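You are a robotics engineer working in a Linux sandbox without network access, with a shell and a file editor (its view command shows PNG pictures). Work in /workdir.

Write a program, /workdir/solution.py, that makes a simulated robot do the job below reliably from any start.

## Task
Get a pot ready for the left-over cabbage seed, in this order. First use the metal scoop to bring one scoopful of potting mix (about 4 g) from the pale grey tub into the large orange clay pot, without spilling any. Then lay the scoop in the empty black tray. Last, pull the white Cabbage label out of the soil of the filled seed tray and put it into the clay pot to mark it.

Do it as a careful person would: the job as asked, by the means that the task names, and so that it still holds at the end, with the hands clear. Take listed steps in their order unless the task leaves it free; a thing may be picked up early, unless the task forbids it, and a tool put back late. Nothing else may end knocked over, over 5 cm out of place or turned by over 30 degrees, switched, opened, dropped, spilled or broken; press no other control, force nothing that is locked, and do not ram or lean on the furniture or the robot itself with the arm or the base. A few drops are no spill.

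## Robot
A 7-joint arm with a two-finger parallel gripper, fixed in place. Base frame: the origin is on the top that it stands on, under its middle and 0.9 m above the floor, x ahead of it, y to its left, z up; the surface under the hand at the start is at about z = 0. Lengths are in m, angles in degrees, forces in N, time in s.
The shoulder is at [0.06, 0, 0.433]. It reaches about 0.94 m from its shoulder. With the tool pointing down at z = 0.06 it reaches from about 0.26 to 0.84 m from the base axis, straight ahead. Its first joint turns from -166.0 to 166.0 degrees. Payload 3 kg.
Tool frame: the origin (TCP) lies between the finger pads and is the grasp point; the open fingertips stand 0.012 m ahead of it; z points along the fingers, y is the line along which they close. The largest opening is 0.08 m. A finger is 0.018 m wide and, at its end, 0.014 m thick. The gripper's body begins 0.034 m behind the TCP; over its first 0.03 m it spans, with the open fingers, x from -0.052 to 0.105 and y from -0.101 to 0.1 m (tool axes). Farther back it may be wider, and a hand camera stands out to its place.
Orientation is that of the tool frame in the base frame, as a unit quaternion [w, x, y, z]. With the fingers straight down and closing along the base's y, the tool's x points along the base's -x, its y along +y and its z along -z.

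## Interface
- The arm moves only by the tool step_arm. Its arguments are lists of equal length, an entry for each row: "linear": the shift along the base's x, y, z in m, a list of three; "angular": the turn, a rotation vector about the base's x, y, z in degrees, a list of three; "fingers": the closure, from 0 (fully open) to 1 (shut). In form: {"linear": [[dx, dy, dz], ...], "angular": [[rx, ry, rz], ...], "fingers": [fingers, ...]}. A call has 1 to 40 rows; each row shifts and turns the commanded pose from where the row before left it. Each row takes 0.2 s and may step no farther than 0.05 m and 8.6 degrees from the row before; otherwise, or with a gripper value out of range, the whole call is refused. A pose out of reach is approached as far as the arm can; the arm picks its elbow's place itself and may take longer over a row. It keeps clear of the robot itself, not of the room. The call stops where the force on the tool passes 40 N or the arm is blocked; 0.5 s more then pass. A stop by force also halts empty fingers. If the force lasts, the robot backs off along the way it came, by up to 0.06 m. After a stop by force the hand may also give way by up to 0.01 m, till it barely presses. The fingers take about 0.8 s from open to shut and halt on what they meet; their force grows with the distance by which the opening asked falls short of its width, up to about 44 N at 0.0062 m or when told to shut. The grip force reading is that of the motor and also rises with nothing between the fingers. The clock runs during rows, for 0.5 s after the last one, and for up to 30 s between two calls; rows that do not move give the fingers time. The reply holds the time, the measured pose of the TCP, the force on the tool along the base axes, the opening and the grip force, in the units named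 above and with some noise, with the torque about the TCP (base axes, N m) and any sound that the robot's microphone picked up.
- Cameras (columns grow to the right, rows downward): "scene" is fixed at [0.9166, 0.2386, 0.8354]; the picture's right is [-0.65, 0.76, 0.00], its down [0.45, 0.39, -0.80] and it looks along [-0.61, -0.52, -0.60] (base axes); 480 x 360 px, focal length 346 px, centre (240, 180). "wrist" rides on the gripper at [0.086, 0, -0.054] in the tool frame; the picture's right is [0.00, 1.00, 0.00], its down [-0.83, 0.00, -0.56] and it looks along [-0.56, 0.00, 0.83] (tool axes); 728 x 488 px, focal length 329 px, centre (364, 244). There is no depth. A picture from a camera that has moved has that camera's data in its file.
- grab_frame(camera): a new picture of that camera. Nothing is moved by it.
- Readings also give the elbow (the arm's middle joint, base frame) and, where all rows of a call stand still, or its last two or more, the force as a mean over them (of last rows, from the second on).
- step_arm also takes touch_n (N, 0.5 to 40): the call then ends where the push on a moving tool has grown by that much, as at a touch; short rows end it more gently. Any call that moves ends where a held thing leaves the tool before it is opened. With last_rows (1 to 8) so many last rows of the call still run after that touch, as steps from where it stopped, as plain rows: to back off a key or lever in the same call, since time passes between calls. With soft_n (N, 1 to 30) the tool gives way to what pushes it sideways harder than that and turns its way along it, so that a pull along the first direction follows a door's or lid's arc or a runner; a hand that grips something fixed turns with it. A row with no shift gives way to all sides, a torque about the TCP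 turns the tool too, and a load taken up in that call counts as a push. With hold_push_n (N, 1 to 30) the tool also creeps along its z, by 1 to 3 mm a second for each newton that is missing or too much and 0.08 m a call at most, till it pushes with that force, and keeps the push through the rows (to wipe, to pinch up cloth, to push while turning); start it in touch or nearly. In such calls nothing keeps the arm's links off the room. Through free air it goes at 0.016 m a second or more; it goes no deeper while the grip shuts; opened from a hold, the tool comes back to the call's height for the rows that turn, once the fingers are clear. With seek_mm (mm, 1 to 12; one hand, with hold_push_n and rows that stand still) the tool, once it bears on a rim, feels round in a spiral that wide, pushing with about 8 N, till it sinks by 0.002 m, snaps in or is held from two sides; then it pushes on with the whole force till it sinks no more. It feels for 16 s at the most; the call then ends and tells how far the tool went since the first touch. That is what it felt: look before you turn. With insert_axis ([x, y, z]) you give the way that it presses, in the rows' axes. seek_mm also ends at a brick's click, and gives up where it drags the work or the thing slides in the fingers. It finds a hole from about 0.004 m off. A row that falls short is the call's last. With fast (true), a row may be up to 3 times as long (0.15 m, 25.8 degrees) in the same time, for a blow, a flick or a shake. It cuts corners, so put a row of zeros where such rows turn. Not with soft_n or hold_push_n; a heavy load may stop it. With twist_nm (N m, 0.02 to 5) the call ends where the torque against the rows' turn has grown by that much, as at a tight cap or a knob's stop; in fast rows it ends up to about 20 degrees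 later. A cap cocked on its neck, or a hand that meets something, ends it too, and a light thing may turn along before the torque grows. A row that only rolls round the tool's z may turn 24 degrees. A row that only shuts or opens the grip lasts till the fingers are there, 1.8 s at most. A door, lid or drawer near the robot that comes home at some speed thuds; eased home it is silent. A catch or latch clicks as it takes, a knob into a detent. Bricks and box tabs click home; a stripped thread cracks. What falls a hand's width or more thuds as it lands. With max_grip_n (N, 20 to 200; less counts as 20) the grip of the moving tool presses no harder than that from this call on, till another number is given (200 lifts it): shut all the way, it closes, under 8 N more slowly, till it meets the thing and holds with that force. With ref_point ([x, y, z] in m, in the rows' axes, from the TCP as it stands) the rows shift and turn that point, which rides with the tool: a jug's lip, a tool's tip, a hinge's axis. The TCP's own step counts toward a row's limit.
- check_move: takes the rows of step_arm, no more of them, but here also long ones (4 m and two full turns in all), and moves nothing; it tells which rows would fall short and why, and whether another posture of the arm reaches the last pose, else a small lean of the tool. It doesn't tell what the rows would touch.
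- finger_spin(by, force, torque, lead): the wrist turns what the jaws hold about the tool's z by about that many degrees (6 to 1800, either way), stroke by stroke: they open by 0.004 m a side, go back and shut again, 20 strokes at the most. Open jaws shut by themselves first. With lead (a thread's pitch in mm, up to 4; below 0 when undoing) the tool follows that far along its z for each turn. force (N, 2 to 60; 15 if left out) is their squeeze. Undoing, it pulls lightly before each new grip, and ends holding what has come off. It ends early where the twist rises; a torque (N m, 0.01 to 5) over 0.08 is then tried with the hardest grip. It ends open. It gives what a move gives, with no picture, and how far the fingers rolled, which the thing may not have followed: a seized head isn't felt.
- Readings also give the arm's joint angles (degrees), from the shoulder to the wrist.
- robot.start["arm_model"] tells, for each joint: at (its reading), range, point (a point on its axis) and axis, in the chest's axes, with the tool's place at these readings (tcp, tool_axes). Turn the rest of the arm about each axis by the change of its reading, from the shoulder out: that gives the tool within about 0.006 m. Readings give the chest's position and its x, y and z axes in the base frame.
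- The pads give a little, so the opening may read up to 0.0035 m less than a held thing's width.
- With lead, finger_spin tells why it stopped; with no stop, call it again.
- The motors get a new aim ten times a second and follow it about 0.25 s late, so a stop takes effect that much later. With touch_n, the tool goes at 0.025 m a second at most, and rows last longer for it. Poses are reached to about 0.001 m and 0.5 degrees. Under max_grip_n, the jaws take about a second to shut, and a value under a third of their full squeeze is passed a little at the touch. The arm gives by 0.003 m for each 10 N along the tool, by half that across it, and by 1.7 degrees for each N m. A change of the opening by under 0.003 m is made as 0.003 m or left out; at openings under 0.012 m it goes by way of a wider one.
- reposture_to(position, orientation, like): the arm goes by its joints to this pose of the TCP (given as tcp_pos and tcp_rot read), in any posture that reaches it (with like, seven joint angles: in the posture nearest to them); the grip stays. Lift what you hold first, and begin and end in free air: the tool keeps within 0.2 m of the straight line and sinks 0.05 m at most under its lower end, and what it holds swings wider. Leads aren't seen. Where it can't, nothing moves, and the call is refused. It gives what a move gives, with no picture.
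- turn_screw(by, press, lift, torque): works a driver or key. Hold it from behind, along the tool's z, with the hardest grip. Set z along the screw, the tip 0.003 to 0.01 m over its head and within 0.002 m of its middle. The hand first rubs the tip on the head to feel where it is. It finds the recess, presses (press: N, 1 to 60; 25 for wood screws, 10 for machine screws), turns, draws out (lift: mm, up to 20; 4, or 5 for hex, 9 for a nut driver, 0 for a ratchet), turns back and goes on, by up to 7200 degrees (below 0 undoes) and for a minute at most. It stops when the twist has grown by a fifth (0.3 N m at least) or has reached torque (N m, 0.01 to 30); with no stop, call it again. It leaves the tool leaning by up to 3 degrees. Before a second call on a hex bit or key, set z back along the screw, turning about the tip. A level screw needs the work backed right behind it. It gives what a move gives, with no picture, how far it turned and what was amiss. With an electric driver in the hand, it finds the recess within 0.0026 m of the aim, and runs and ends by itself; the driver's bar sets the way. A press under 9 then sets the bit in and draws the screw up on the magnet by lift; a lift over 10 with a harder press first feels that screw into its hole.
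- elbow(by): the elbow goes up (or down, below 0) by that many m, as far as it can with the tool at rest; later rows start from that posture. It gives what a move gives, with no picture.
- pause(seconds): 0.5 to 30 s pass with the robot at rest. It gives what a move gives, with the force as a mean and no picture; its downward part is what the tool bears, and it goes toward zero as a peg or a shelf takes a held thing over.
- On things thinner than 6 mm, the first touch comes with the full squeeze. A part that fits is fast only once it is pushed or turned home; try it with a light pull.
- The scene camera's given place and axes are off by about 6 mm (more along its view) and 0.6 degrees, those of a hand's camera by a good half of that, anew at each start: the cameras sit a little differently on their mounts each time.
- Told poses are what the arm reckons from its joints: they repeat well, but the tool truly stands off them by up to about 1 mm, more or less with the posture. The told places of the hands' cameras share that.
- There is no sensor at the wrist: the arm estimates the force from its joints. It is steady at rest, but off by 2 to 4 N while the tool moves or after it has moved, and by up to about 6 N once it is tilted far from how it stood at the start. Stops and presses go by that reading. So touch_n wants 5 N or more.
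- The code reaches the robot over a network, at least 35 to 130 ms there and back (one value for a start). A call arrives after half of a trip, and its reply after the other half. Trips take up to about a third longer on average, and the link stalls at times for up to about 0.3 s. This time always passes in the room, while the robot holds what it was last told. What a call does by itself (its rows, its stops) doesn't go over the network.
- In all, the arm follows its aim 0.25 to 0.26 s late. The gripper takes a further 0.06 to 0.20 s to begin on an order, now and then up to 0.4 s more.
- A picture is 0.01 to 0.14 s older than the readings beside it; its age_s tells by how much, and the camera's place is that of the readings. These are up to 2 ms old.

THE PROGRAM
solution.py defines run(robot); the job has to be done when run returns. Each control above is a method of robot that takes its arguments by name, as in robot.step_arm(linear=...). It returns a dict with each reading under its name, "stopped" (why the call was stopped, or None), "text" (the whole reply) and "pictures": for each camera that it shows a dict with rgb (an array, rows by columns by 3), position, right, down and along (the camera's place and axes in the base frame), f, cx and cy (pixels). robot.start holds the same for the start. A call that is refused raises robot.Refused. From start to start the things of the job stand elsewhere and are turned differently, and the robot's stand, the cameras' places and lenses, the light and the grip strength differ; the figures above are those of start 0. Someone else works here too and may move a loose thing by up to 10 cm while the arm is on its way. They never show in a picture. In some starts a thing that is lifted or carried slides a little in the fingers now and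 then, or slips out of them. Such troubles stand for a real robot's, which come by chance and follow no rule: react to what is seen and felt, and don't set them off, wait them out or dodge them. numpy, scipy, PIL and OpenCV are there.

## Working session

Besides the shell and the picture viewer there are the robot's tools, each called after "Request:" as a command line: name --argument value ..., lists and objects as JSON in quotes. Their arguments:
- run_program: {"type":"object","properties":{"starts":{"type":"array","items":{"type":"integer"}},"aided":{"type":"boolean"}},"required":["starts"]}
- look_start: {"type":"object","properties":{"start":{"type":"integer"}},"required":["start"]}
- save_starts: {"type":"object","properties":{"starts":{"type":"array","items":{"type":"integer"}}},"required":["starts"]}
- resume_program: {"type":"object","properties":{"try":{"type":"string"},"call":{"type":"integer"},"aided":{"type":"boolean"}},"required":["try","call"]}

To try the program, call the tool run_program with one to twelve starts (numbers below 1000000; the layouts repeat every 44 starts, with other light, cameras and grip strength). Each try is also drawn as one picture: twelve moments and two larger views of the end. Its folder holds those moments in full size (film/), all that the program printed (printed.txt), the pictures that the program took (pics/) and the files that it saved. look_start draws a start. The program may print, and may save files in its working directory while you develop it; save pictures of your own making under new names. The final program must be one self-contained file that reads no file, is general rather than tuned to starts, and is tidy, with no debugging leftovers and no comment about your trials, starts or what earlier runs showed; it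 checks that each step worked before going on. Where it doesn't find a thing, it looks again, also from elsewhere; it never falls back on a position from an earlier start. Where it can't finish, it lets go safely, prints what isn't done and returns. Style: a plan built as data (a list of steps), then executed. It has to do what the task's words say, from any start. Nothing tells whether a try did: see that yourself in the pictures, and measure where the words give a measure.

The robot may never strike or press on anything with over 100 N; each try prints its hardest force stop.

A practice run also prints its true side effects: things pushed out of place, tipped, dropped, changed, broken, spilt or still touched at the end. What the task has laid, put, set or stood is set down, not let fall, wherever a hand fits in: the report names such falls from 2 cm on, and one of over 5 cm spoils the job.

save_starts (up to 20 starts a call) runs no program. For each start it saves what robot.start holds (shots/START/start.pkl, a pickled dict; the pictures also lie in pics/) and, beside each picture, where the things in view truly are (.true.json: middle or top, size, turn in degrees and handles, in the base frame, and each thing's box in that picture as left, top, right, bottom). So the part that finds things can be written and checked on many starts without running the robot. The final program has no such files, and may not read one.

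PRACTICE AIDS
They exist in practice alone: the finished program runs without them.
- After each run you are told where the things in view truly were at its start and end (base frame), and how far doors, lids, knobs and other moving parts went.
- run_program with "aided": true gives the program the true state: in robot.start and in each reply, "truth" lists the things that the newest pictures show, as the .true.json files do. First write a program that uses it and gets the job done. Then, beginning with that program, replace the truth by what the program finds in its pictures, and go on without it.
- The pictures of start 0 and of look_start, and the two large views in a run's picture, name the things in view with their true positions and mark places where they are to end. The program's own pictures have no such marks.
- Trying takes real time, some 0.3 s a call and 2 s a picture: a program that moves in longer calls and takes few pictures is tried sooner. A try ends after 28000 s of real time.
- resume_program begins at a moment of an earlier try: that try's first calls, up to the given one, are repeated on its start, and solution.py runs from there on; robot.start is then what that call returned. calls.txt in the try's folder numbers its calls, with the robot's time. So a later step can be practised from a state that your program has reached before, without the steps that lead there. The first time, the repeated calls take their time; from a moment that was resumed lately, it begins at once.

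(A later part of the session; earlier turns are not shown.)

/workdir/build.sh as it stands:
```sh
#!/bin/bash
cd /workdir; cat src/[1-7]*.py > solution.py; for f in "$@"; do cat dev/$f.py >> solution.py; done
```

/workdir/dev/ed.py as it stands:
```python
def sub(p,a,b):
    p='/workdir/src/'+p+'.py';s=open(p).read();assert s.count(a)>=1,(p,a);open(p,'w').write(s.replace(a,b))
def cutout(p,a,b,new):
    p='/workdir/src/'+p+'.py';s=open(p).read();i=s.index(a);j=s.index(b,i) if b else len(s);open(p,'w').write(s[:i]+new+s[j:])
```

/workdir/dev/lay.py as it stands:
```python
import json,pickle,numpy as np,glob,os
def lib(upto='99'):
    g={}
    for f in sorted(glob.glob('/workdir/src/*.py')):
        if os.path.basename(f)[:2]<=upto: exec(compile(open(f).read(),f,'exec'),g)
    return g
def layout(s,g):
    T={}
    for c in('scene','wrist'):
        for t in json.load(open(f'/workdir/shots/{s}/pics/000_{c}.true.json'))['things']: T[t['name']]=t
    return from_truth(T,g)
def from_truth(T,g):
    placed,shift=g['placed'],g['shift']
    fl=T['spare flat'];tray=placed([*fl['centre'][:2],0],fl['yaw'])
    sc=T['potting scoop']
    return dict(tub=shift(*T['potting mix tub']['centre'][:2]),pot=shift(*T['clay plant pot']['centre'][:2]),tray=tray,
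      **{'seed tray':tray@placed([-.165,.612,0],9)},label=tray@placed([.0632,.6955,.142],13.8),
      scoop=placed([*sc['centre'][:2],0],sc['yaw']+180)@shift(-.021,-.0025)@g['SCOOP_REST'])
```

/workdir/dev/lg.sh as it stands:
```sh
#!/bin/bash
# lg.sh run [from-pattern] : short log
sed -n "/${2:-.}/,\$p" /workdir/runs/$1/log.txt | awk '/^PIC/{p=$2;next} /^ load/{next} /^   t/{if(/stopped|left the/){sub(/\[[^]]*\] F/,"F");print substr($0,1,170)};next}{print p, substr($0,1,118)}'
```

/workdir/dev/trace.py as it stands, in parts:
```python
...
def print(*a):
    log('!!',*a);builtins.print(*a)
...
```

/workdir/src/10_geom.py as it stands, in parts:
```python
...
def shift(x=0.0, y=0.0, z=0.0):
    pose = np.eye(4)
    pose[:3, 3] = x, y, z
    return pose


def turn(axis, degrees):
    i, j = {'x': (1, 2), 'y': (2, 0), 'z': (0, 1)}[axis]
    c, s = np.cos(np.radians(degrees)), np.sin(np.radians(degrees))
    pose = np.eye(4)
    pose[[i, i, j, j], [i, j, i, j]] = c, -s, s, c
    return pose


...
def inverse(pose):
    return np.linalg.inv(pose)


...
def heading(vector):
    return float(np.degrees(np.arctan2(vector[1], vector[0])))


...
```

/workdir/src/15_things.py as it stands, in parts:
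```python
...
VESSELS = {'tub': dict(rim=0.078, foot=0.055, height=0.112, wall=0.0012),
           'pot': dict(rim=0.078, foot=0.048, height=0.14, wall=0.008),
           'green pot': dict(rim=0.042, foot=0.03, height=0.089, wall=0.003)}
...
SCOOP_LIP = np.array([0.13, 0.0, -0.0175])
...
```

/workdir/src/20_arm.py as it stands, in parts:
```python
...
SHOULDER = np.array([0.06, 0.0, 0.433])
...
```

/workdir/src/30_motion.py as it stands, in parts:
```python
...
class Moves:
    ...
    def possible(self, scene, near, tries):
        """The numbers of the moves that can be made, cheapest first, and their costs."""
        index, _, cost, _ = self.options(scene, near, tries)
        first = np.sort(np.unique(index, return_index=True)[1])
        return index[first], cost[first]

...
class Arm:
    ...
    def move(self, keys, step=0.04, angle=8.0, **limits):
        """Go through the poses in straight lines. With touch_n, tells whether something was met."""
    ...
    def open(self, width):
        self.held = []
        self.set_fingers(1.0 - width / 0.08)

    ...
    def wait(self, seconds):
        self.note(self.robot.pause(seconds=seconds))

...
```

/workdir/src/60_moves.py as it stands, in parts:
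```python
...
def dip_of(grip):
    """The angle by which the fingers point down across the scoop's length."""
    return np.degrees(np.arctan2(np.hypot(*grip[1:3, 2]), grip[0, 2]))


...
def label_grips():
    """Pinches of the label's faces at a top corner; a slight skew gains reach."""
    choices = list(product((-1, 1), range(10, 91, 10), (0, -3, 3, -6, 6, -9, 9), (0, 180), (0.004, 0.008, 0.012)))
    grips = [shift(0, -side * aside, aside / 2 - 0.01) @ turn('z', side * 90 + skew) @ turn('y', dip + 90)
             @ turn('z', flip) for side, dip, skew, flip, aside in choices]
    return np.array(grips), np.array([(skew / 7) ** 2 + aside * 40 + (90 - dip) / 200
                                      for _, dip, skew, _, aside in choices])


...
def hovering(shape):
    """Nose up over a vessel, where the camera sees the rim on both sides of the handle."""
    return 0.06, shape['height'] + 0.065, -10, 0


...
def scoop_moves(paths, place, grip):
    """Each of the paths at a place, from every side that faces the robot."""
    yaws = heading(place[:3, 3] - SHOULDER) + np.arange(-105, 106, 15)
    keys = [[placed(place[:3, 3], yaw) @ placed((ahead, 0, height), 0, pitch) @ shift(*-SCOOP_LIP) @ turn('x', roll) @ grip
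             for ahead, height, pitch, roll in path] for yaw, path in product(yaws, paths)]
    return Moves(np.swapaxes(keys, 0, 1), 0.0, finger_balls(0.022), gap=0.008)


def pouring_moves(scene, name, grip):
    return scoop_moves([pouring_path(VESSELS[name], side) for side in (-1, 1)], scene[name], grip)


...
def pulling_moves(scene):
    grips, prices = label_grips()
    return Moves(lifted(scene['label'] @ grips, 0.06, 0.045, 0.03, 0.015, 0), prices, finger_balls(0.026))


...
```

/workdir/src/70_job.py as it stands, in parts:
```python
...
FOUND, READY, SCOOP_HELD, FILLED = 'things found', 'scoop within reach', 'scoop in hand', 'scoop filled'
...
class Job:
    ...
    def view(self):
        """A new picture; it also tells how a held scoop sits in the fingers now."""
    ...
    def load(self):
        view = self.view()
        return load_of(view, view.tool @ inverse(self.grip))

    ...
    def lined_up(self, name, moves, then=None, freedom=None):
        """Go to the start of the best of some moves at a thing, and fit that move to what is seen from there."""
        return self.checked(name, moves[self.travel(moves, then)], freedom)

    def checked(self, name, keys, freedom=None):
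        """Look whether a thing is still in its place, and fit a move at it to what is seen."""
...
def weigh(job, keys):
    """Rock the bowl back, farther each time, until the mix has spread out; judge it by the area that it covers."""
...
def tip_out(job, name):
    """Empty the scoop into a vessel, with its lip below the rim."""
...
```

```bash
cd /workdir/dev && cat > t20.py <<'EOF'
from lay import *
import time
g=lib();globals().update(g)
import pickle
print(pickle.load(open('/workdir/shots/0/start.pkl','rb'))['arm_model'])
near=np.array([30,30,0,100,0,60,-50.])
for s in range(32):
    sc=layout(s,g);r=np.hypot(*(sc['label'][:3,3]-SHOULDER)[:2])
    if r<.84: print(s,'r %.3f'%r);continue
    out=[]
    for dy,p in ((0,0),(-2,2.5),(2,-2.5)):
        s2=dict(sc);s2['label']=sc['label']@turn('z',dy)@turn('y',p)
        m=pulling_moves(s2);i,c=m.possible(s2,near,900);out.append((len(i),c[:1].round(2)))
    print(s,'r %.3f'%r,'bearing %.0f yaw %.0f'%(heading(sc['label'][:3,3]-SHOULDER),heading(sc['label'][:3,0])),out)
EOF
python3 t20.py
```

```text
{'at': [-51.53, -26.48, -0.4, 151.0, -0.23, 55.5, -51.76], 'range': [[-164.0, 164.0], [-99.0, 99.0], [-164.0, 164.0], [6.0, 174.0], [-164.0, 164.0], [-33.0, 179.0], [-209.0, 119.0]], 'point': [[0.06, 0.0, 0.0], [0.06, 0.0, 0.0], [-0.0277, 0.1103, 0.2829], [0.0178, 0.0521, 0.3197], [0.2423, -0.2333, 0.17], [0.2423, -0.2333, 0.17], [0.2967, -0.3024, 0.063]], 'axis': [[0.0, 0.0, 1.0], [0.7829, 0.6221, 0.0], [-0.2774, 0.3491, 0.8951], [0.7868, 0.6172, 0.0031], [0.5099, -0.6472, -0.5667], [0.7854, 0.619, -0.0002], [-0.0004, 0.0001, -1.0]], 'slides': [False, False, False, False, False, False, False], 'tcp': [0.2967, -0.3024, -0.037], 'tool_axes': [[-1.0, -0.0001, 0.0004], [-0.0001, 1.0, 0.0001], [-0.0004, 0.0001, -1.0]]}
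0 r 0.889 bearing -35 yaw -76 [(4, array([2.64])), (4, array([2.59])), (3, array([2.82]))]
1 r 0.876 bearing 46 yaw 14 [(4, array([2.66])), (6, array([2.58])), (0, array([], dtype=float64))]
2 r 0.876 bearing 46 yaw 14 [(4, array([2.66])), (6, array([2.58])), (0, array([], dtype=float64))]
3 r 0.876 bearing 46 yaw 14 [(4, array([2.66])), (6, array([2.58])), (0, array([], dtype=float64))]
4 r 0.881 bearing 51 yaw 14 [(8, array([2.49])), (12, array([1.88])), (4, array([2.58]))]
5 r 0.876 bearing 46 yaw 14 [(4, array([2.66])), (6, array([2.58])), (0, array([], dtype=float64))]
6 r 0.876 bearing 46 yaw 14 [(4, array([2.66])), (6, array([2.58])), (0, array([], dtype=float64))]
7 r 0.876 bearing 46 yaw 14 [(4, array([2.66])), (6, array([2.58])), (0, array([], dtype=float64))]
8 r 0.889 bearing -35 yaw -76 [(4, array([2.64])), (4, array([2.59])), (3, array([2.82]))]
9 r 0.841 bearing 44 yaw 14 [(122, array([0.55])), (113, array([0.56])), (130, array([0.49]))]
10 r 0.788
11 r 0.863 bearing -6 yaw -31 [(0, array([], dtype=float64)), (1, array([2.76])), (0, array([], dtype=float64))]
12 r 0.934 bearing -6 yaw -31 [(0, array([], dtype=float64)), (0, array([], dtype=float64)), (0, array([], dtype=float64))]
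13 r 0.867 bearing 8 yaw -31 [(50, array([0.75])), (52, array([0.73])), (51, array([0.78]))]
14 r 0.859 bearing -1 yaw -31 [(25, array([1.38])), (28, array([1.21])), (21, array([1.48]))]
15 r 0.889 bearing -35 yaw -76 [(4, array([2.64])), (4, array([2.59])), (3, array([2.82]))]
16 r 0.879 bearing -40 yaw -76 [(7, array([2.48])), (8, array([1.94])), (4, array([2.58]))]
17 r 0.841 bearing 44 yaw 14 [(122, array([0.55])), (113, array([0.56])), (130, array([0.49]))]
18 r 0.841 bearing 44 yaw 14 [(122, array([0.55])), (113, array([0.56])), (130, array([0.49]))]
19 r 0.877 bearing 42 yaw 14 [(0, array([], dtype=float64)), (0, array([], dtype=float64)), (0, array([], dtype=float64))]
20 r 0.876 bearing 46 yaw 14 [(4, array([2.66])), (6, array([2.58])), (0, array([], dtype=float64))]
21 r 0.879 bearing -40 yaw -76 [(7, array([2.48])), (8, array([1.94])), (4, array([2.58]))]
22 r 0.843 bearing 49 yaw 14 [(163, array([0.45])), (149, array([0.5])), (171, array([0.42]))]
23 r 0.876 bearing 46 yaw 14 [(4, array([2.66])), (6, array([2.58])), (0, array([], dtype=float64))]
24 r 0.863 bearing -6 yaw -31 [(0, array([], dtype=float64)), (1, array([2.76])), (0, array([], dtype=float64))]
25 r 0.863 bearing -6 yaw -31 [(0, array([], dtype=float64)), (1, array([2.76])), (0, array([], dtype=float64))]
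26 r 0.860 bearing 3 yaw -31 [(47, array([0.81])), (48, array([0.75])), (49, array([0.81]))]
27 r 0.889 bearing -35 yaw -76 [(4, array([2.64])), (4, array([2.59])), (3, array([2.82]))]
28 r 0.806
29 r 0.876 bearing 46 yaw 14 [(4, array([2.66])), (6, array([2.58])), (0, array([], dtype=float64))]
30 r 0.876 bearing 46 yaw 14 [(4, array([2.66])), (6, array([2.58])), (0, array([], dtype=float64))]
31 r 0.863 bearing -6 yaw -31 [(0, array([], dtype=float64)), (1, array([2.76])), (0, array([], dtype=float64))]
```

```bash
cd /workdir && for s in 1 6 4; do echo == $s; grep -A9 'fitted label.*s1.00' runs/021_start$s/log.txt | tail -10 | cut -c1-150; done; python3 - <<'EOF'
import json
for s in range(32):
    T={}
    for c in('scene','wrist'):
        for t in json.load(open(f'/workdir/shots/{s}/pics/000_{c}.true.json'))['things']: T[t['name']]=t
    if s in(0,11,12,19): print(s,{k:(v.get('centre'),v.get('yaw'),v.get('size')) for k,v in T.items()})
EOF
```

```text
== 1
 fitted label [0.6621 0.6356 0.1421 y12.9 p2.5 r0.2] e0.79 t0.95 s1.00 moved 1.8
   t 411.5 [0.6667, 0.6269, 0.1951] [26.8, 78.2, 30.9, 46.3, 40.6, 38.3, 85.9] F [0.5, 0.0, 0.6] w 0.0265  
   t 414.6 [0.6642, 0.6267, 0.1349] [32.5, 93.3, 30.7, 25.2, 36.8, 43.8, 88.4] F [0.5, 1.2, 0.5] w 0.0265  
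   t 415.8 [0.6641, 0.6265, 0.1353] [32.4, 93.2, 30.8, 25.3, 36.6, 43.9, 87.9] F [-1.8, -0.8, 0.5] w 0.001  
   t 418.2 [0.6651, 0.6259, 0.1957] [30.1, 75.8, 22.7, 47.2, 51.2, 40.0, 82.6] F [0.5, 0.2, 0.9] w 0.001  
   t 419.0 [0.6644, 0.6256, 0.2141] [29.6, 72.7, 22.7, 50.3, 51.4, 39.7, 83.0] F [1.7, -1.1, 0.5] w 0.001  
## put_label_in_pot  t 419.0 lip 0.0171
   t 423.7 [0.8605, 0.2523, 0.2416] [21.6, 60.5, -7.0, 57.3, 7.8, 45.2, 28.2] F [-0.3, -0.2, -1.0] w 0.001  
   t 425.0 [0.8605, 0.2523, 0.2415] [21.6, 60.5, -7.1, 57.3, 7.8, 45.2, 28.5] F [0.2, 0.1, -0.9] w 0.001  
PIC 63
== 6
 fitted label [0.6634 0.6359 0.1419 y13.2 p2.0 r0.1] e0.67 t0.98 s1.00 moved 0.6
   t 249.9 [0.6678, 0.6242, 0.1962] [28.6, 76.8, 25.9, 46.5, 47.0, 39.8, 82.8] F [0.3, -3.8, 0.3] w 0.0264  
   t 252.9 [0.6668, 0.6234, 0.137] [32.8, 91.1, 25.5, 27.5, 43.6, 44.1, 85.3] F [-1.1, -2.4, -0.5] w 0.0264  
   t 254.1 [0.6652, 0.6243, 0.1364] [32.8, 91.1, 25.6, 27.7, 43.5, 44.3, 85.0] F [-5.0, -2.8, 1.3] w 0.001  
   t 256.3 [0.6672, 0.623, 0.1962] [28.2, 76.3, 26.1, 47.6, 47.1, 39.4, 82.4] F [0.1, -1.6, -0.4] w 0.0008  
   t 257.1 [0.6666, 0.6235, 0.216] [27.7, 73.2, 26.2, 50.5, 47.4, 39.1, 83.0] F [1.0, -1.6, 1.5] w 0.0008  
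## put_label_in_pot  t 257.1 lip 0.0240
   t 261.9 [0.8428, 0.2937, 0.2428] [18.3, 59.8, 2.7, 57.8, 3.7, 46.1, 10.5] F [-1.0, -0.7, -0.7] w 0.0008  
   t 263.1 [0.8428, 0.2939, 0.2429] [18.3, 59.7, 2.7, 57.9, 3.7, 46.1, 10.8] F [-0.6, -1.2, -0.1] w 0.0008  
PIC 45
== 4
 fitted label [0.6133 0.6832 0.1427 y12.5 p1.4 r0.5] e0.71 t0.98 s1.00 moved 0.1
   t 365.7 [0.6179, 0.668, 0.198] [27.4, 78.2, 39.5, 49.8, 12.5, 33.8, 104.4] F [0.5, -0.5, -0.4] w 0.0264  
   t 368.7 [0.6181, 0.668, 0.1377] [32.4, 89.2, 39.1, 35.1, 12.3, 37.3, 101.9] F [0.2, 0.3, -1.5] w 0.0264  
   t 369.8 [0.6164, 0.6687, 0.1372] [32.4, 89.2, 39.2, 35.2, 12.3, 37.4, 101.7] F [-3.1, 0.5, -0.3] w 0.0008  
   t 372.0 [0.6179, 0.6688, 0.1979] [27.9, 78.0, 38.7, 49.6, 13.6, 33.9, 104.0] F [0.8, -1.2, -1.7] w 0.0008  
   t 372.7 [0.6182, 0.668, 0.2175] [27.1, 75.3, 38.5, 52.0, 13.9, 34.0, 104.9] F [0.3, 0.8, -1.0] w 0.0008  
## put_label_in_pot  t 372.7 lip 0.0174
   t 376.6 [0.8397, 0.3558, 0.2585] [11.3, 61.0, 20.7, 60.6, -17.8, 35.1, 65.8] F [0.6, -0.1, -0.1] w 0.0008  
   t 377.7 [0.8397, 0.356, 0.2586] [11.4, 61.0, 20.6, 60.6, -17.7, 35.1, 66.0] F [0.4, 0.3, -0.2] w 0.0008  
PIC 61
0 {'potting scoop': ([0.328, 0.006, 0.021], 102.0, [0.219, 0.075, 0.041]), 'potting mix tub': ([0.397, -0.303, 0.056], -98.0, [0.156, 0.152, 0.112]), 'clay plant pot': ([0.376, -0.776, 0.07], 163.0, [0.155, 0.151, 0.14]), 'spare flat': ([0.09, -0.45, 0.029], -90.0, [0.54, 0.275, 0.057]), 'cabbage label': ([0.785, -0.512, 0.09], -81.0, [0.1, 0.024, 0.002])}
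11 {'potting scoop': ([0.226, -0.116, 0.021], 19.0, [0.219, 0.075, 0.041]), 'potting mix tub': ([0.551, -0.358, 0.056], 30.0, [0.156, 0.152, 0.112]), 'clay plant pot': ([0.693, -0.502, 0.07], 33.0, [0.155, 0.151, 0.14]), 'spare flat': ([0.382, -0.537, 0.029], -45.0, [0.54, 0.275, 0.057]), 'cabbage label': ([0.917, -0.089, 0.09], -36.0, [0.1, 0.024, 0.002]), 'cabbage cell insert': ([0.698, 0.012, 0.043], -36.0, [0.524, 0.261, 0.078]), 'cabbage seed tray': ([0.698, 0.012, 0.029], -36.0, [0.54, 0.275, 0.057])}
12 {'potting scoop': ([0.227, -0.141, 0.021], -66.0, [0.219, 0.075, 0.041]), 'potting mix tub': ([0.544, -0.232, 0.056], 34.0, [0.156, 0.152, 0.112]), 'clay plant pot': ([0.808, -0.449, 0.07], 146.0, [0.155, 0.151, 0.14]), 'spare flat': ([0.453, -0.537, 0.029], -45.0, [0.54, 0.275, 0.057]), 'cabbage label': ([0.988, -0.089, 0.09], -36.0, [0.1, 0.024, 0.002])}
19 {'potting scoop': ([0.264, -0.03, 0.021], 98.0, [0.219, 0.075, 0.041]), 'potting mix tub': ([0.612, 0.21, 0.056], -98.0, [0.156, 0.152, 0.112]), 'clay plant pot': ([0.928, 0.204, 0.07], -45.0, [0.155, 0.151, 0.14]), 'spare flat': ([0.65, -0.11, 0.029], 0.0, [0.54, 0.275, 0.057]), 'cabbage label': ([0.712, 0.585, 0.09], 9.0, [0.1, 0.024, 0.002])}
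```

View /workdir/shots/12/pics/000_scene.png

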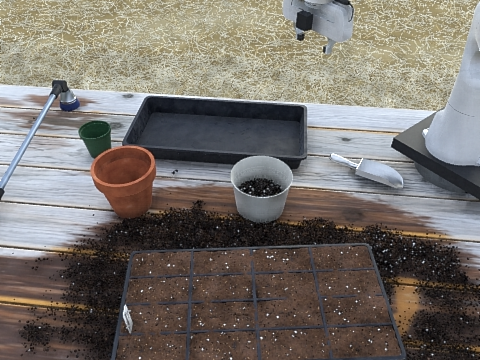

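```bash
cd /workdir/dev && cat > e2.py <<'EOF'
from ed import *
sub('60_moves',"range(10, 91, 10), (0, -3, 3, -6, 6, -9, 9), (0, 180), (0.004, 0.008, 0.012)))","range(10, 91, 10), range(-20, 21, 4), (0, 180), (0.004, 0.008, 0.012)))")
sub('60_moves',"(skew / 7) ** 2","(skew / 16) ** 2")
EOF
python3 e2.py; sed -i 's/if r<.84:/if r<.86 or s in (2,3,5,6,7,8,15,20,21,23,24,25,27,29,30,31):/; /arm_model/d' t20.py; sed -i "s/out.append((len(i),c\[:1\].round(2)))/out.append((len(i),c[:1].round(2),[list(product((-1, 1), range(10, 91, 10), range(-20, 21, 4), (0, 180), (4,8,12)))[k] for k in i[:1]]))/" t20.py; python3 t20.py | grep bearing
cat > exp4.py <<'EOF'


def digging_path(height, top, P=36):
    return [hovering(VESSELS['tub']), (0, 0.16, 45, 0), (-0.012, 0.122, 60, 0),
            (-0.02, height + 0.03, 66, 0), (-0.02, height, 66, 0), (0.014, height, 52, 0), (0.02, 0.05, 44, 0), (0.022, 0.08, P, 0),
            (0.025, 0.14, 20, 0), (0.02, 0.18, -5, 0), (0.02, 0.21, -15, 0), (0.02, top, -30, 0), (0.02, top, -48, 0)]


def fill_scoop(job):
    for h in (.026, .022, .024):
        job.view()
        if dip_of(job.grip) < 24:
            break
        moves = scoop_moves([digging_path(h, top) for top in (0.28, 0.34)], job.scene['tub'], job.grip)
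        keys = job.lined_up('tub', moves, then=pouring_moves(job.scene, 'pot', job.grip))
        job.arm.move(keys[1:3], 0.03)
        keys = job.checked('tub', keys)
        job.arm.move(keys[2:4], 0.015)
        job.loaded = True
        job.arm.move(keys[4:8], 0.006, 2)
        job.arm.move(keys[8:12], 0.015, 4)
        job.lip_height = h
        builtins.print()
        grams = weigh(job, keys[10:])
        for P in (38, 41, 44, 47):
            if grams < 3:
                break
            lip = keys[7] @ inverse(job.grip) @ shift(*SCOOP_LIP)
            log('TRIM', P)
            job.arm.move(keys[9:7:-1], 0.015, 4)
            job.arm.move([lip @ turn('y', P - 36) @ inverse(lip) @ keys[7]] * 1, 0.006, 2)
            job.arm.wait(0.5)
            job.arm.move(keys[8:12], 0.015, 4)
            job.lip_height = P / 1000
            grams = weigh(job, keys[10:])
        if h != .024:
            tip_out(job, 'tub')


PLAN = [replace(s, action=fill_scoop) if s.result == FILLED else s for s in PLAN]
EOF
cd .. && ./build.sh trace exp4
```

```text
0 r 0.889 bearing -35 yaw -76 [(28, array([1.55]), [(1, 30, -8, 180, 12)]), (28, array([1.35]), [(1, 30, -8, 180, 12)]), (27, array([1.41]), [(1, 30, -8, 180, 12)])]
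1 r 0.876 bearing 46 yaw 14 [(47, array([1.34]), [(1, 40, -12, 180, 4)]), (47, array([1.36]), [(1, 30, -12, 180, 4)]), (40, array([1.4]), [(1, 40, -12, 180, 8)])]
4 r 0.881 bearing 51 yaw 14 [(53, array([1.21]), [(1, 30, -8, 180, 8)]), (53, array([1.23]), [(1, 30, -8, 180, 8)]), (46, array([1.32]), [(1, 30, -8, 180, 12)])]
11 r 0.863 bearing -6 yaw -31 [(37, array([1.27]), [(1, 40, -12, 180, 4)]), (35, array([1.38]), [(1, 30, -12, 180, 4)]), (33, array([1.39]), [(1, 40, -12, 180, 8)])]
12 r 0.934 bearing -6 yaw -31 [(0, array([], dtype=float64), []), (0, array([], dtype=float64), []), (0, array([], dtype=float64), [])]
13 r 0.867 bearing 8 yaw -31 [(95, array([0.72]), [(1, 40, 0, 180, 4)]), (85, array([0.68]), [(1, 40, -4, 180, 4)]), (86, array([0.71]), [(1, 50, -4, 0, 4)])]
16 r 0.879 bearing -40 yaw -76 [(41, array([1.21]), [(1, 30, -8, 180, 8)]), (39, array([1.3]), [(1, 30, -8, 180, 12)]), (35, array([1.33]), [(1, 30, -8, 180, 12)])]
19 r 0.877 bearing 42 yaw 14 [(20, array([2.]), [(1, 30, -16, 180, 8)]), (23, array([1.9]), [(1, 30, -16, 180, 4)]), (14, array([2.06]), [(1, 40, -16, 180, 12)])]
26 r 0.860 bearing 3 yaw -31 [(96, array([0.74]), [(1, 50, -4, 0, 4)]), (85, array([0.69]), [(1, 40, -4, 180, 4)]), (88, array([0.7]), [(1, 50, -4, 0, 4)])]
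```

Request:
run_program --starts '[19,11,3]'

```text
start 19: the program ran to its end; ended at 644 s after 452 calls; force stops 0; side effects: none; picture: runs/022_start19/film.png
truly, at the start (base frame, m): potting scoop middle [0.264, -0.03, 0.021], turned 98.0 degrees; potting mix tub middle [0.612, 0.21, 0.056], turned -98.0 degrees; clay plant pot middle [0.928, 0.204, 0.07], turned -45.0 degrees; spare flat middle [0.65, -0.11, 0.029], turned 0.0 degrees; cabbage label middle [0.712, 0.585, 0.09], turned 9.0 degrees
truly, at the end (base frame, m): potting scoop middle [0.405, 0.112, 0.021], turned 151.0 degrees; potting mix tub middle [0.612, 0.21, 0.056], turned -98.0 degrees; clay plant pot middle [0.928, 0.204, 0.07], turned -45.0 degrees; spare flat middle [0.65, -0.11, 0.029], turned 0.0 degrees
truly, parts that move: wand valve turns from 0 (shut) to 90 (open) degrees: -0 at the start, -0 to -0 on the way, -0 at the end
bring_scoop_into_reach: it slipped out of the fingers
take_scoop: it slipped out of the fingers
bring_scoop_into_reach: it slipped out of the fingers

(w 4.1 h 26) (w 4.0 h 38) (w 5.3 h 41) (w 5.1 h 44) (w 4.9 h 47) 
(w 7.2 h 22) (w 7.4 h 38) (w 7.8 h 41) (w 8.3 h 44) (w 8.8 h 47) 
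(w 3.6 h 24) (w 3.7 h 38) (w 4.4 h 41) (w 4.2 h 44) (w 3.8 h 47) lay_scoop: it is out of reach
lay_scoop: it is out of reach
lay_scoop: it is out of reach
lay_scoop: it is out of reach
lay_scoop: it is out of reach
lay_scoop: it is out of reach
Not done: scoop in the tray, label in hand, label in the pot, hand clear

start 11: the program ran to its end; ended at 747 s after 539 calls; force stops 0; side effects: none; picture: runs/022_start11/film.png
truly, at the start (base frame, m): potting scoop middle [0.226, -0.116, 0.021], turned 19.0 degrees; potting mix tub middle [0.551, -0.358, 0.056], turned 30.0 degrees; clay plant pot middle [0.693, -0.502, 0.07], turned 33.0 degrees; spare flat middle [0.382, -0.537, 0.029], turned -45.0 degrees; cabbage label middle [0.917, -0.089, 0.09], turned -36.0 degrees; cabbage cell insert middle [0.698, 0.012, 0.043], turned -36.0 degrees; cabbage seed tray middle [0.698, 0.012, 0.029], turned -36.0 degrees
truly, at the end (base frame, m): potting scoop middle [0.465, -0.57, 0.025], turned 149.0 degrees; potting mix tub middle [0.551, -0.358, 0.056], turned 30.0 degrees; clay plant pot middle [0.693, -0.502, 0.07], turned 33.0 degrees; spare flat middle [0.382, -0.537, 0.029], turned -45.0 degrees; cabbage label middle [0.689, -0.501, 0.031], turned -140.0 degrees; green plant pot middle [0.707, -0.707, 0.044], turned -45.0 degrees

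(w 4.0 h 26) (w 4.4 h 38) (w 4.9 h 41) (w 4.6 h 44) (w 4.8 h 47) 
(w 5.5 h 22) (w 5.0 h 38) (w 5.0 h 41) (w 6.4 h 44) (w 6.6 h 47) 
(w 3.4 h 24) (w 3.4 h 38) (w 3.1 h 41) (w 4.0 h 44) (w 3.6 h 47) Done.

start 3: the program ran to its end; ended at 707 s after 504 calls; force stops 0; side effects: none; picture: runs/022_start3/film.png
truly, at the start (base frame, m): potting scoop middle [0.289, 0.227, 0.021], turned 14.0 degrees; potting mix tub middle [0.593, 0.194, 0.056], turned 90.0 degrees; clay plant pot middle [0.813, 0.267, 0.07], turned 2.0 degrees; spare flat middle [0.6, -0.06, 0.029], turned 0.0 degrees
truly, at the end (base frame, m): potting scoop middle [0.519, -0.068, 0.025], turned -13.0 degrees; potting mix tub middle [0.593, 0.194, 0.056], turned 90.0 degrees; clay plant pot middle [0.813, 0.267, 0.07], turned 2.0 degrees; spare flat middle [0.6, -0.06, 0.029], turned 0.0 degrees; cabbage label middle [0.812, 0.266, 0.036], turned -178.0 degrees; green plant pot middle [0.95, 0.05, 0.044], turned 0.0 degrees
truly, parts that move: wand valve turns from 0 (shut) to 90 (open) degrees: -0 at the start, -0 to -0 on the way, -0 at the end

(w 6.3 h 26) (w 8.1 h 38) (w 8.1 h 41) (w 8.1 h 44) (w 7.6 h 47) 
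(w 6.0 h 22) (w 6.6 h 38) (w 6.4 h 41) (w 6.7 h 44) (w 6.4 h 47) 
(w 3.4 h 24) (w 3.2 h 38) (w 3.5 h 41) (w 3.8 h 44) (w 3.6 h 47) pull_label: it slipped out of the fingers
Done.
```

```bash
cd /workdir && cat dev/pic.py; grep -E 'PIC|load|WEIGHT|TRIM' runs/022_start19/log.txt | awk '/^PIC/{p=$2;next}{print p,$0}' | head -40; dev/lg.sh 022_start19 | grep -E 'hand' | awk '{print $1,$(NF-1),$NF}' | tr '\n' ';'
```

```text
"""pic.py run cols scale crop(x0,y0,x1,y1 or -) n... : montage of a run's wrist pictures by PIC number"""
import sys,glob,cv2,numpy as np
run,cols,sc,cr=sys.argv[1],int(sys.argv[2]),float(sys.argv[3]),sys.argv[4]
ims=[]
for a in sys.argv[5:]:
    if '_' in a: run=a;continue
    F=sorted(glob.glob('/workdir/runs/%s/pics/*_wrist.png'%run));im=cv2.imread(F[int(a)])
    if cr!='-':x0,y0,x1,y1=map(int,cr.split(','));im=im[y0:y1,x0:x1]
    im=cv2.resize(im,None,fx=sc,fy=sc,interpolation=cv2.INTER_AREA if sc<1 else cv2.INTER_CUBIC)
    cv2.putText(im,run.replace('start','')+' '+a,(4,14),0,.45,(0,255,255),1);ims.append(im)
while len(ims)%cols: ims.append(ims[0]*0)
cv2.imwrite('/tmp/m.png',np.vstack([np.hstack(ims[i:i+cols]) for i in range(0,len(ims),cols)]))
24  load 4.15 g lip 0.25 pitch -30.9
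25  load 4.14 g lip 0.25 pitch -30.8
26  load 4.13 g lip 0.25 pitch -30.7
27  load 3.81 g lip 0.00 pitch -30.9
27  WEIGHT 4.14 lip 0.0260 pic 27
27 TRIM 38
28  load 3.96 g lip 0.27 pitch -30.6
29  load 4.03 g lip 0.27 pitch -30.7
30  load 4.06 g lip 0.27 pitch -30.7
31  load 3.70 g lip 0.30 pitch -30.8
32  load 3.76 g lip 0.29 pitch -30.8
33  load 3.72 g lip 0.29 pitch -30.7
34  load 3.77 g lip 0.30 pitch -30.8
35  load 3.68 g lip 0.31 pitch -30.7
35  WEIGHT 4.02 lip 0.0380 pic 35
35 TRIM 41
36  load 5.33 g lip 0.53 pitch -30.5
37  load 5.28 g lip 0.54 pitch -30.2
38  load 5.19 g lip 0.48 pitch -30.6
39  load 5.37 g lip 0.39 pitch -30.6
40  load 5.03 g lip 0.23 pitch -30.5
41  load 5.05 g lip 0.00 pitch -30.6
41  WEIGHT 5.33 lip 0.0410 pic 41
41 TRIM 44
42  load 4.49 g lip 0.59 pitch -30.1
43  load 4.49 g lip 0.58 pitch -30.3
44  load 4.74 g lip 0.53 pitch -30.2
45  load 5.08 g lip 0.42 pitch -30.3
46  load 5.33 g lip 0.28 pitch -30.2
47  load 4.23 g lip 0.13 pitch -30.0
48  load 4.13 g lip 0.00 pitch -30.1
48  WEIGHT 5.05 lip 0.0440 pic 48
48 TRIM 47
49  load 4.43 g lip 0.67 pitch -29.9
50  load 4.47 g lip 0.67 pitch -30.0
51  load 4.73 g lip 0.62 pitch -29.9
52  load 4.48 g lip 0.53 pitch -29.8
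53  load 4.84 g lip 0.32 pitch -29.8
54  load 5.07 g lip 0.00 pitch -29.8
54  WEIGHT 4.88 lip 0.0470 pic 54
21 dip 30.7;22 dip 30.8;23 dip 29.6;24 dip 30.5;25 dip 30.4;26 dip 30.4;27 dip 30.4;28 dip 30.3;29 dip 30.3;30 dip 30.2;31 dip 30.3;32 dip 30.2;33 dip 30.2;34 dip 30.2;35 dip 30.2;36 dip 30.1;37 dip 30.0;38 dip 30.1;39 dip 30.0;40 dip 30.0;41 dip 30.0;42 dip 29.8;43 dip 29.8;44 dip 29.8;45 dip 29.7;46 dip 29.7;47 dip 29.6;48 dip 29.6;49 dip 29.6;50 dip 29.5;51 dip 29.5;52 dip 29.5;53 dip 29.5;54 dip 29.6;55 dip 29.5;56 dip 29.0;57 dip 29.3;58 dip 29.2;59 dip 29.4;60 dip 28.4;61 dip 29.1;62 dip 28.9;63 dip 28.6;64 dip 28.6;65 dip 28.4;66 dip 28.6;67 dip 27.9;68 dip 28.1;69 dip 28.1;70 dip 28.2;71 dip 27.5;72 dip 27.8;73 dip 28.0;74 dip 27.9;75 dip 28.0;76 dip 27.9;77 dip 27.8;78 dip 27.9;79 dip 27.8;80 dip 27.8;81 dip 27.8;82 dip 27.9;83 dip 27.9;84 dip 27.6;85 dip 27.2;86 dip 27.2;87 dip 27.4;88 dip 27.4;89 dip 27.1;90 dip 27.2;91 dip 27.2;92 dip 27.4;93 dip 27.3;94 dip 27.0;95 dip 27.0;96 dip 27.1;97 dip 27.0;98 dip 26.9;99 dip 26.2;100 dip 25.8;101 dip 26.7;101 hand clear;
```

```bash
cd /workdir && python3 dev/pic.py 022_start19 3 2.2 264,0,464,230 24 27 31 36 41 48
```

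```text
(no output)
```

View /tmp/m.png

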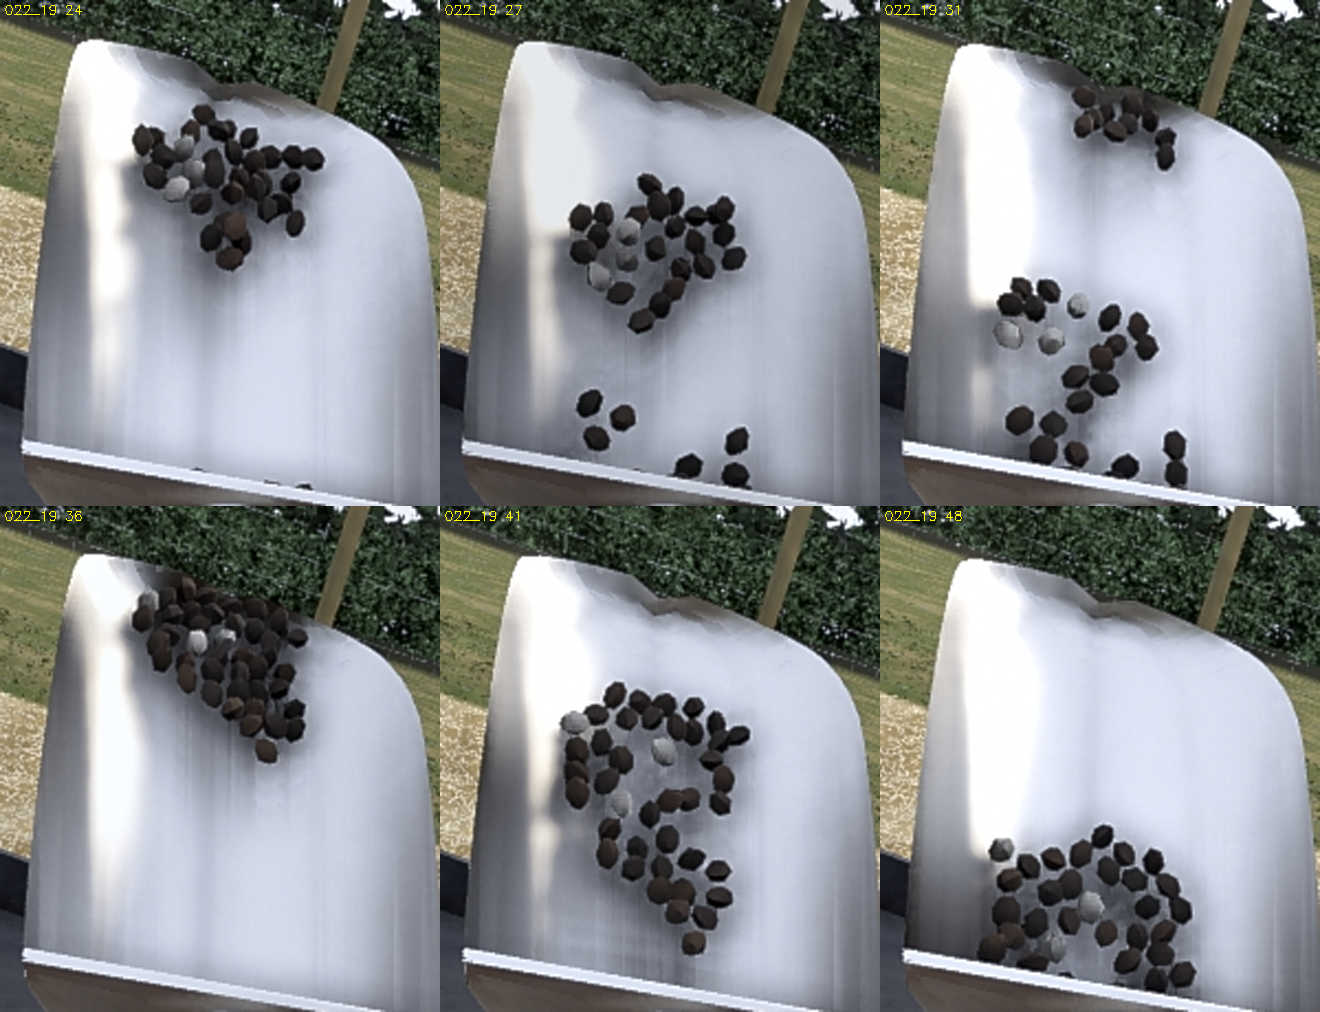

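```bash
cd /workdir && dev/lg.sh 022_start19 | sed -n '1,45p' | cut -c1-125; echo ...; dev/lg.sh 022_start19 | tail -28| cut -c1-125; grep '^   t' runs/022_start19/log.txt | tail -12 | cut -c1-130
```

```text
1 ## survey  t 0.0 lip 0.0240
3  found tub [0.6115 0.2096 0.0000 y0.0 p-0.0 r0.0] e0.94 t0.99 s2.00
6  found green pot [1.0015 0.0007 0.0000 y0.0 p-0.0 r0.0] e0.67 t0.98 s3.00
6  found pot [0.9284 0.2051 0.0000 y0.0 p-0.0 r0.0] e0.79 t0.99 s2.94
6  found scoop [0.2608 -0.0073 0.0246 y-82.8 p0.1 r-10.9] e0.85 t0.98 s3.74
6  found seed tray [0.4849 0.5008 0.0000 y9.0 p-0.0 r0.0] e0.93 t0.79 s2.23
6  found tray [0.6501 -0.1090 0.0000 y0.1 p-0.0 r0.0] e1.11 t0.98 s3.69
6 ## bring_scoop_into_reach  t 21.6 lip 0.0240
7  found scoop [0.2599 -0.0083 0.0246 y-82.1 p0.2 r-13.3] e0.76 t0.98 s1.00
7 ## fetch_scoop  t 35.8 lip 0.0240
8  fitted scoop [0.2598 -0.0089 0.0246 y-82.1 p0.2 r-11.5] e0.84 t0.98 s1.00 moved 0.6
9  fitted scoop [0.2598 -0.0088 0.0246 y-82.2 p0.2 r-11.0] e0.83 t0.98 s0.91 moved 0.1
   t 54.8 [0.2781, 0.114, 0.0413] F [-0.1, -0.4, -3.2] w 0.0 stopped in row 5: the held thing left the tool; the commanded po
9 !! bring_scoop_into_reach: it slipped out of the fingers
9 ## bring_scoop_into_reach  t 57.7 lip 0.0240
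10  found scoop [0.2602 0.0222 0.0246 y-89.8 p-0.2 r8.0] e0.65 t0.94 s1.00
10 ## take_scoop  t 62.2 lip 0.0240
11  fitted scoop [0.2594 0.0183 0.0246 y-89.8 p-0.2 r11.2] e0.74 t0.98 s0.88 moved 4.0
12  fitted scoop [0.2598 0.0182 0.0246 y-89.8 p-0.1 r8.9] e0.69 t0.98 s0.99 moved 0.4
   t 78.3 [0.2589, 0.068, 0.1356] F [-0.5, 0.3, -4.1] w 0.0 stopped in row 6: the held thing left the tool; the commanded pos
12 !! take_scoop: it slipped out of the fingers
12 ## bring_scoop_into_reach  t 81.6 lip 0.0240
13  found scoop [0.2274 0.0324 0.0246 y-66.8 p-0.1 r7.9] e0.73 t0.85 s1.00
13 ## fetch_scoop  t 87.1 lip 0.0240
13 ## draw_scoop  t 87.1 lip 0.0240
14  fitted scoop [0.2261 0.0320 0.0246 y-67.5 p-0.1 r13.0] e0.75 t0.98 s0.86 moved 1.3
   t 98.9 [0.2551, -0.0117, 0.0243] F [0.4, 0.4, 0.8] w 0.0 stopped in row 4: the force on the tool changed by as much as was
15  found scoop [0.2990 0.1320 0.0246 y-31.7 p0.0 r-13.2] e0.84 t0.98 s1.00
15 ## fetch_scoop  t 109.6 lip 0.0240
16  fitted scoop [0.2994 0.1318 0.0246 y-32.0 p0.0 r-10.5] e0.84 t0.97 s0.53 moved 0.5
17  fitted scoop [0.2992 0.1317 0.0246 y-32.1 p0.0 r-12.0] e0.88 t0.77 s0.46 moved 0.2
   t 127.4 [0.3686, 0.1429, 0.0422] F [0.5, 1.2, -1.4] w 0.0 stopped in row 6: the held thing left the tool; the commanded po
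17 !! bring_scoop_into_reach: it slipped out of the fingers
17 ## bring_scoop_into_reach  t 130.5 lip 0.0240
18  found scoop [0.3843 0.1164 0.0246 y-29.3 p0.2 r18.5] e0.70 t0.98 s1.00
18 ## take_scoop  t 133.7 lip 0.0240
19  fitted scoop [0.3843 0.1171 0.0246 y-27.7 p0.3 r9.8] e0.93 t0.97 s1.00 moved 0.7
20  fitted scoop [0.3842 0.1173 0.0246 y-27.7 p0.3 r10.6] e0.91 t0.94 s1.00 moved 0.2
21  hand [0.3834 0.1160 0.1348 y-28.8 p1.1 r14.2] e0.81 t0.98 s0.75 grip [-0.0489 -0.0003 -0.0005] dip 30.7
22  hand [0.5865 0.2746 0.1701 y-69.6 p-9.9 r0.3] e0.82 t0.98 s0.75 grip [-0.0492 -0.0004  0.0004] dip 30.8
22  fitted tub [0.6115 0.2109 0.0000 y0.0 p-0.0 r0.0] e0.68 t0.96 s0.47 moved 1.4
23  hand [0.5893 0.2667 0.2415 y-69.2 p61.1 r0.2] e0.75 t0.98 s0.75 grip [-0.0503  0.0001 -0.0016] dip 29.6
23  fitted tub [0.6119 0.2111 0.0000 y0.0 p-0.0 r0.0] e0.73 t0.90 s0.25 moved 0.5
24  hand [0.5743 0.3052 0.2886 y-69.9 p-30.9 r0.1] e0.89 t0.98 s0.75 grip [-0.0493 -0.0005  0.0007] dip 30.5
25  hand [0.5748 0.3049 0.2883 y-69.9 p-30.8 r0.4] e0.86 t0.98 s0.75 grip [-0.0493 -0.0005  0.0007] dip 30.4
...
93  hand [0.5762 0.3094 0.2907 y-69.9 p-29.4 r0.4] e0.86 t0.98 s0.75 grip [-0.0496 -0.      0.0025] dip 27.3
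94  hand [0.5764 0.3096 0.2905 y-69.8 p-29.3 r0.6] e0.88 t0.98 s0.75 grip [-0.0493 -0.0001  0.0019] dip 27.0
95  hand [0.5760 0.3094 0.2904 y-69.9 p-29.3 r0.6] e0.88 t0.98 s0.75 grip [-0.0493 -0.0001  0.002 ] dip 27.0
96  hand [0.5764 0.3093 0.2904 y-70.1 p-29.1 r0.8] e0.87 t0.98 s0.75 grip [-0.0494 -0.0001  0.0022] dip 27.1
97  hand [0.5761 0.3095 0.2905 y-70.2 p-29.0 r0.8] e0.86 t0.98 s0.75 grip [-0.0493 -0.0002  0.0019] dip 27.0
98  hand [0.5760 0.3099 0.2906 y-69.8 p-29.3 r0.5] e0.83 t0.98 s0.75 grip [-0.0493 -0.0002  0.0018] dip 26.9
98  WEIGHT 3.77 lip 0.0470 pic 98
98 ## pour_into_pot  t 600.3 lip 0.0470
98 ## tip_out ('pot',) t 600.3 lip 0.0470
99  hand [0.8692 0.2459 0.2015 y-32.0 p-8.8 r-1.5] e0.74 t0.98 s0.75 grip [-0.0495 -0.0003  0.0015] dip 26.2
99  fitted pot [0.9279 0.2041 0.0000 y0.0 p-0.0 r0.0] e0.89 t0.96 s0.45 moved 1.1
100  hand [0.8303 0.2691 0.2095 y-31.1 p18.4 r1.5] e0.84 t0.98 s0.75 grip [-0.0509  0.0004  0.0001] dip 25.8
100  fitted pot [0.9274 0.2046 0.0000 y0.0 p-0.0 r0.0] e0.84 t0.96 s0.47 moved 0.7
101  hand [0.8253 0.2719 0.1899 y-32.6 p-8.4 r-0.5] e0.70 t0.98 s0.75 grip [-0.0499 -0.0003  0.0027] dip 26.7
101 ## lay_scoop  t 624.5 lip 0.0470
101 !! lay_scoop: it is out of reach
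101 ## lay_scoop  t 626.5 lip 0.0470
101 !! lay_scoop: it is out of reach
101 ## lay_scoop  t 626.5 lip 0.0470
101 !! lay_scoop: it is out of reach
101 ## lay_scoop  t 626.5 lip 0.0470
101 !! lay_scoop: it is out of reach
101 ## lay_scoop  t 626.5 lip 0.0470
101 !! lay_scoop: it is out of reach
101 ## lay_scoop  t 626.5 lip 0.0470
101 !! lay_scoop: it is out of reach
101 ## put_back  t 626.5 lip 0.0470
101 !! Not done: scoop in the tray, label in hand, label in the pot, hand clear
   t 613.0 [0.8448, 0.2603, 0.2636] [6.2, 59.2, 23.9, 58.7, -35.9, 53.4, -103.8] F [0.7, 1.5, -2.0] w 0.022  
   t 617.4 [0.8465, 0.2592, 0.2647] [56.2, 68.5, -55.0, 86.9, -15.6, -9.5, 30.5] F [3.0, 1.3, -1.6] w 0.022  
   t 618.4 [0.8464, 0.2589, 0.2642] [56.1, 68.4, -54.9, 86.9, -15.7, -9.5, 30.4] F [3.2, 0.8, -1.9] w 0.022  
   t 623.4 [0.7817, 0.299, 0.1849] [55.8, 67.7, -34.5, 73.4, -57.2, 49.2, -73.8] F [2.3, 0.3, -2.6] w 0.022  
   t 624.5 [0.7817, 0.299, 0.1846] [55.8, 67.7, -34.5, 73.5, -57.2, 49.1, -73.6] F [2.1, 0.4, -2.8] w 0.022  
   t 626.5 [0.7816, 0.2986, 0.3039] [58.2, 53.8, -35.9, 81.0, -58.9, 50.3, -80.5] F [2.2, 1.5, -4.1] w 0.022  
   t 631.2 [0.34, 0.1439, 0.1582] [96.0, 18.3, -43.2, 162.7, -93.2, 44.1, -8.3] F [3.0, 0.5, -2.9] w 0.022  
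   t 636.6 [0.3406, 0.1436, 0.0414] [89.3, 48.5, -30.0, 147.8, -95.4, 34.9, 11.2] F [1.8, 0.5, -1.4] w 0.022  
   t 638.5 [0.34, 0.1437, 0.0289] [88.4, 50.9, -28.7, 146.1, -95.4, 34.8, 12.5] F [0.1, 1.2, 0.8] w 0.022  
   t 639.9 [0.3399, 0.1436, 0.0281] [88.1, 50.9, -28.8, 146.1, -96.6, 34.1, 13.4] F [1.3, 1.7, -0.4] w 0.044  
   t 641.9 [0.3401, 0.1433, 0.1574] [95.4, 18.3, -43.0, 162.7, -93.8, 43.7, -7.8] F [2.0, 1.3, -2.4] w 0.044  
   t 644.1 [0.34, 0.143, 0.2769] [82.7, -23.2, -34.2, 172.3, -87.4, 67.6, -35.9] F [2.7, 2.7, -2.3] w 0.044  
```

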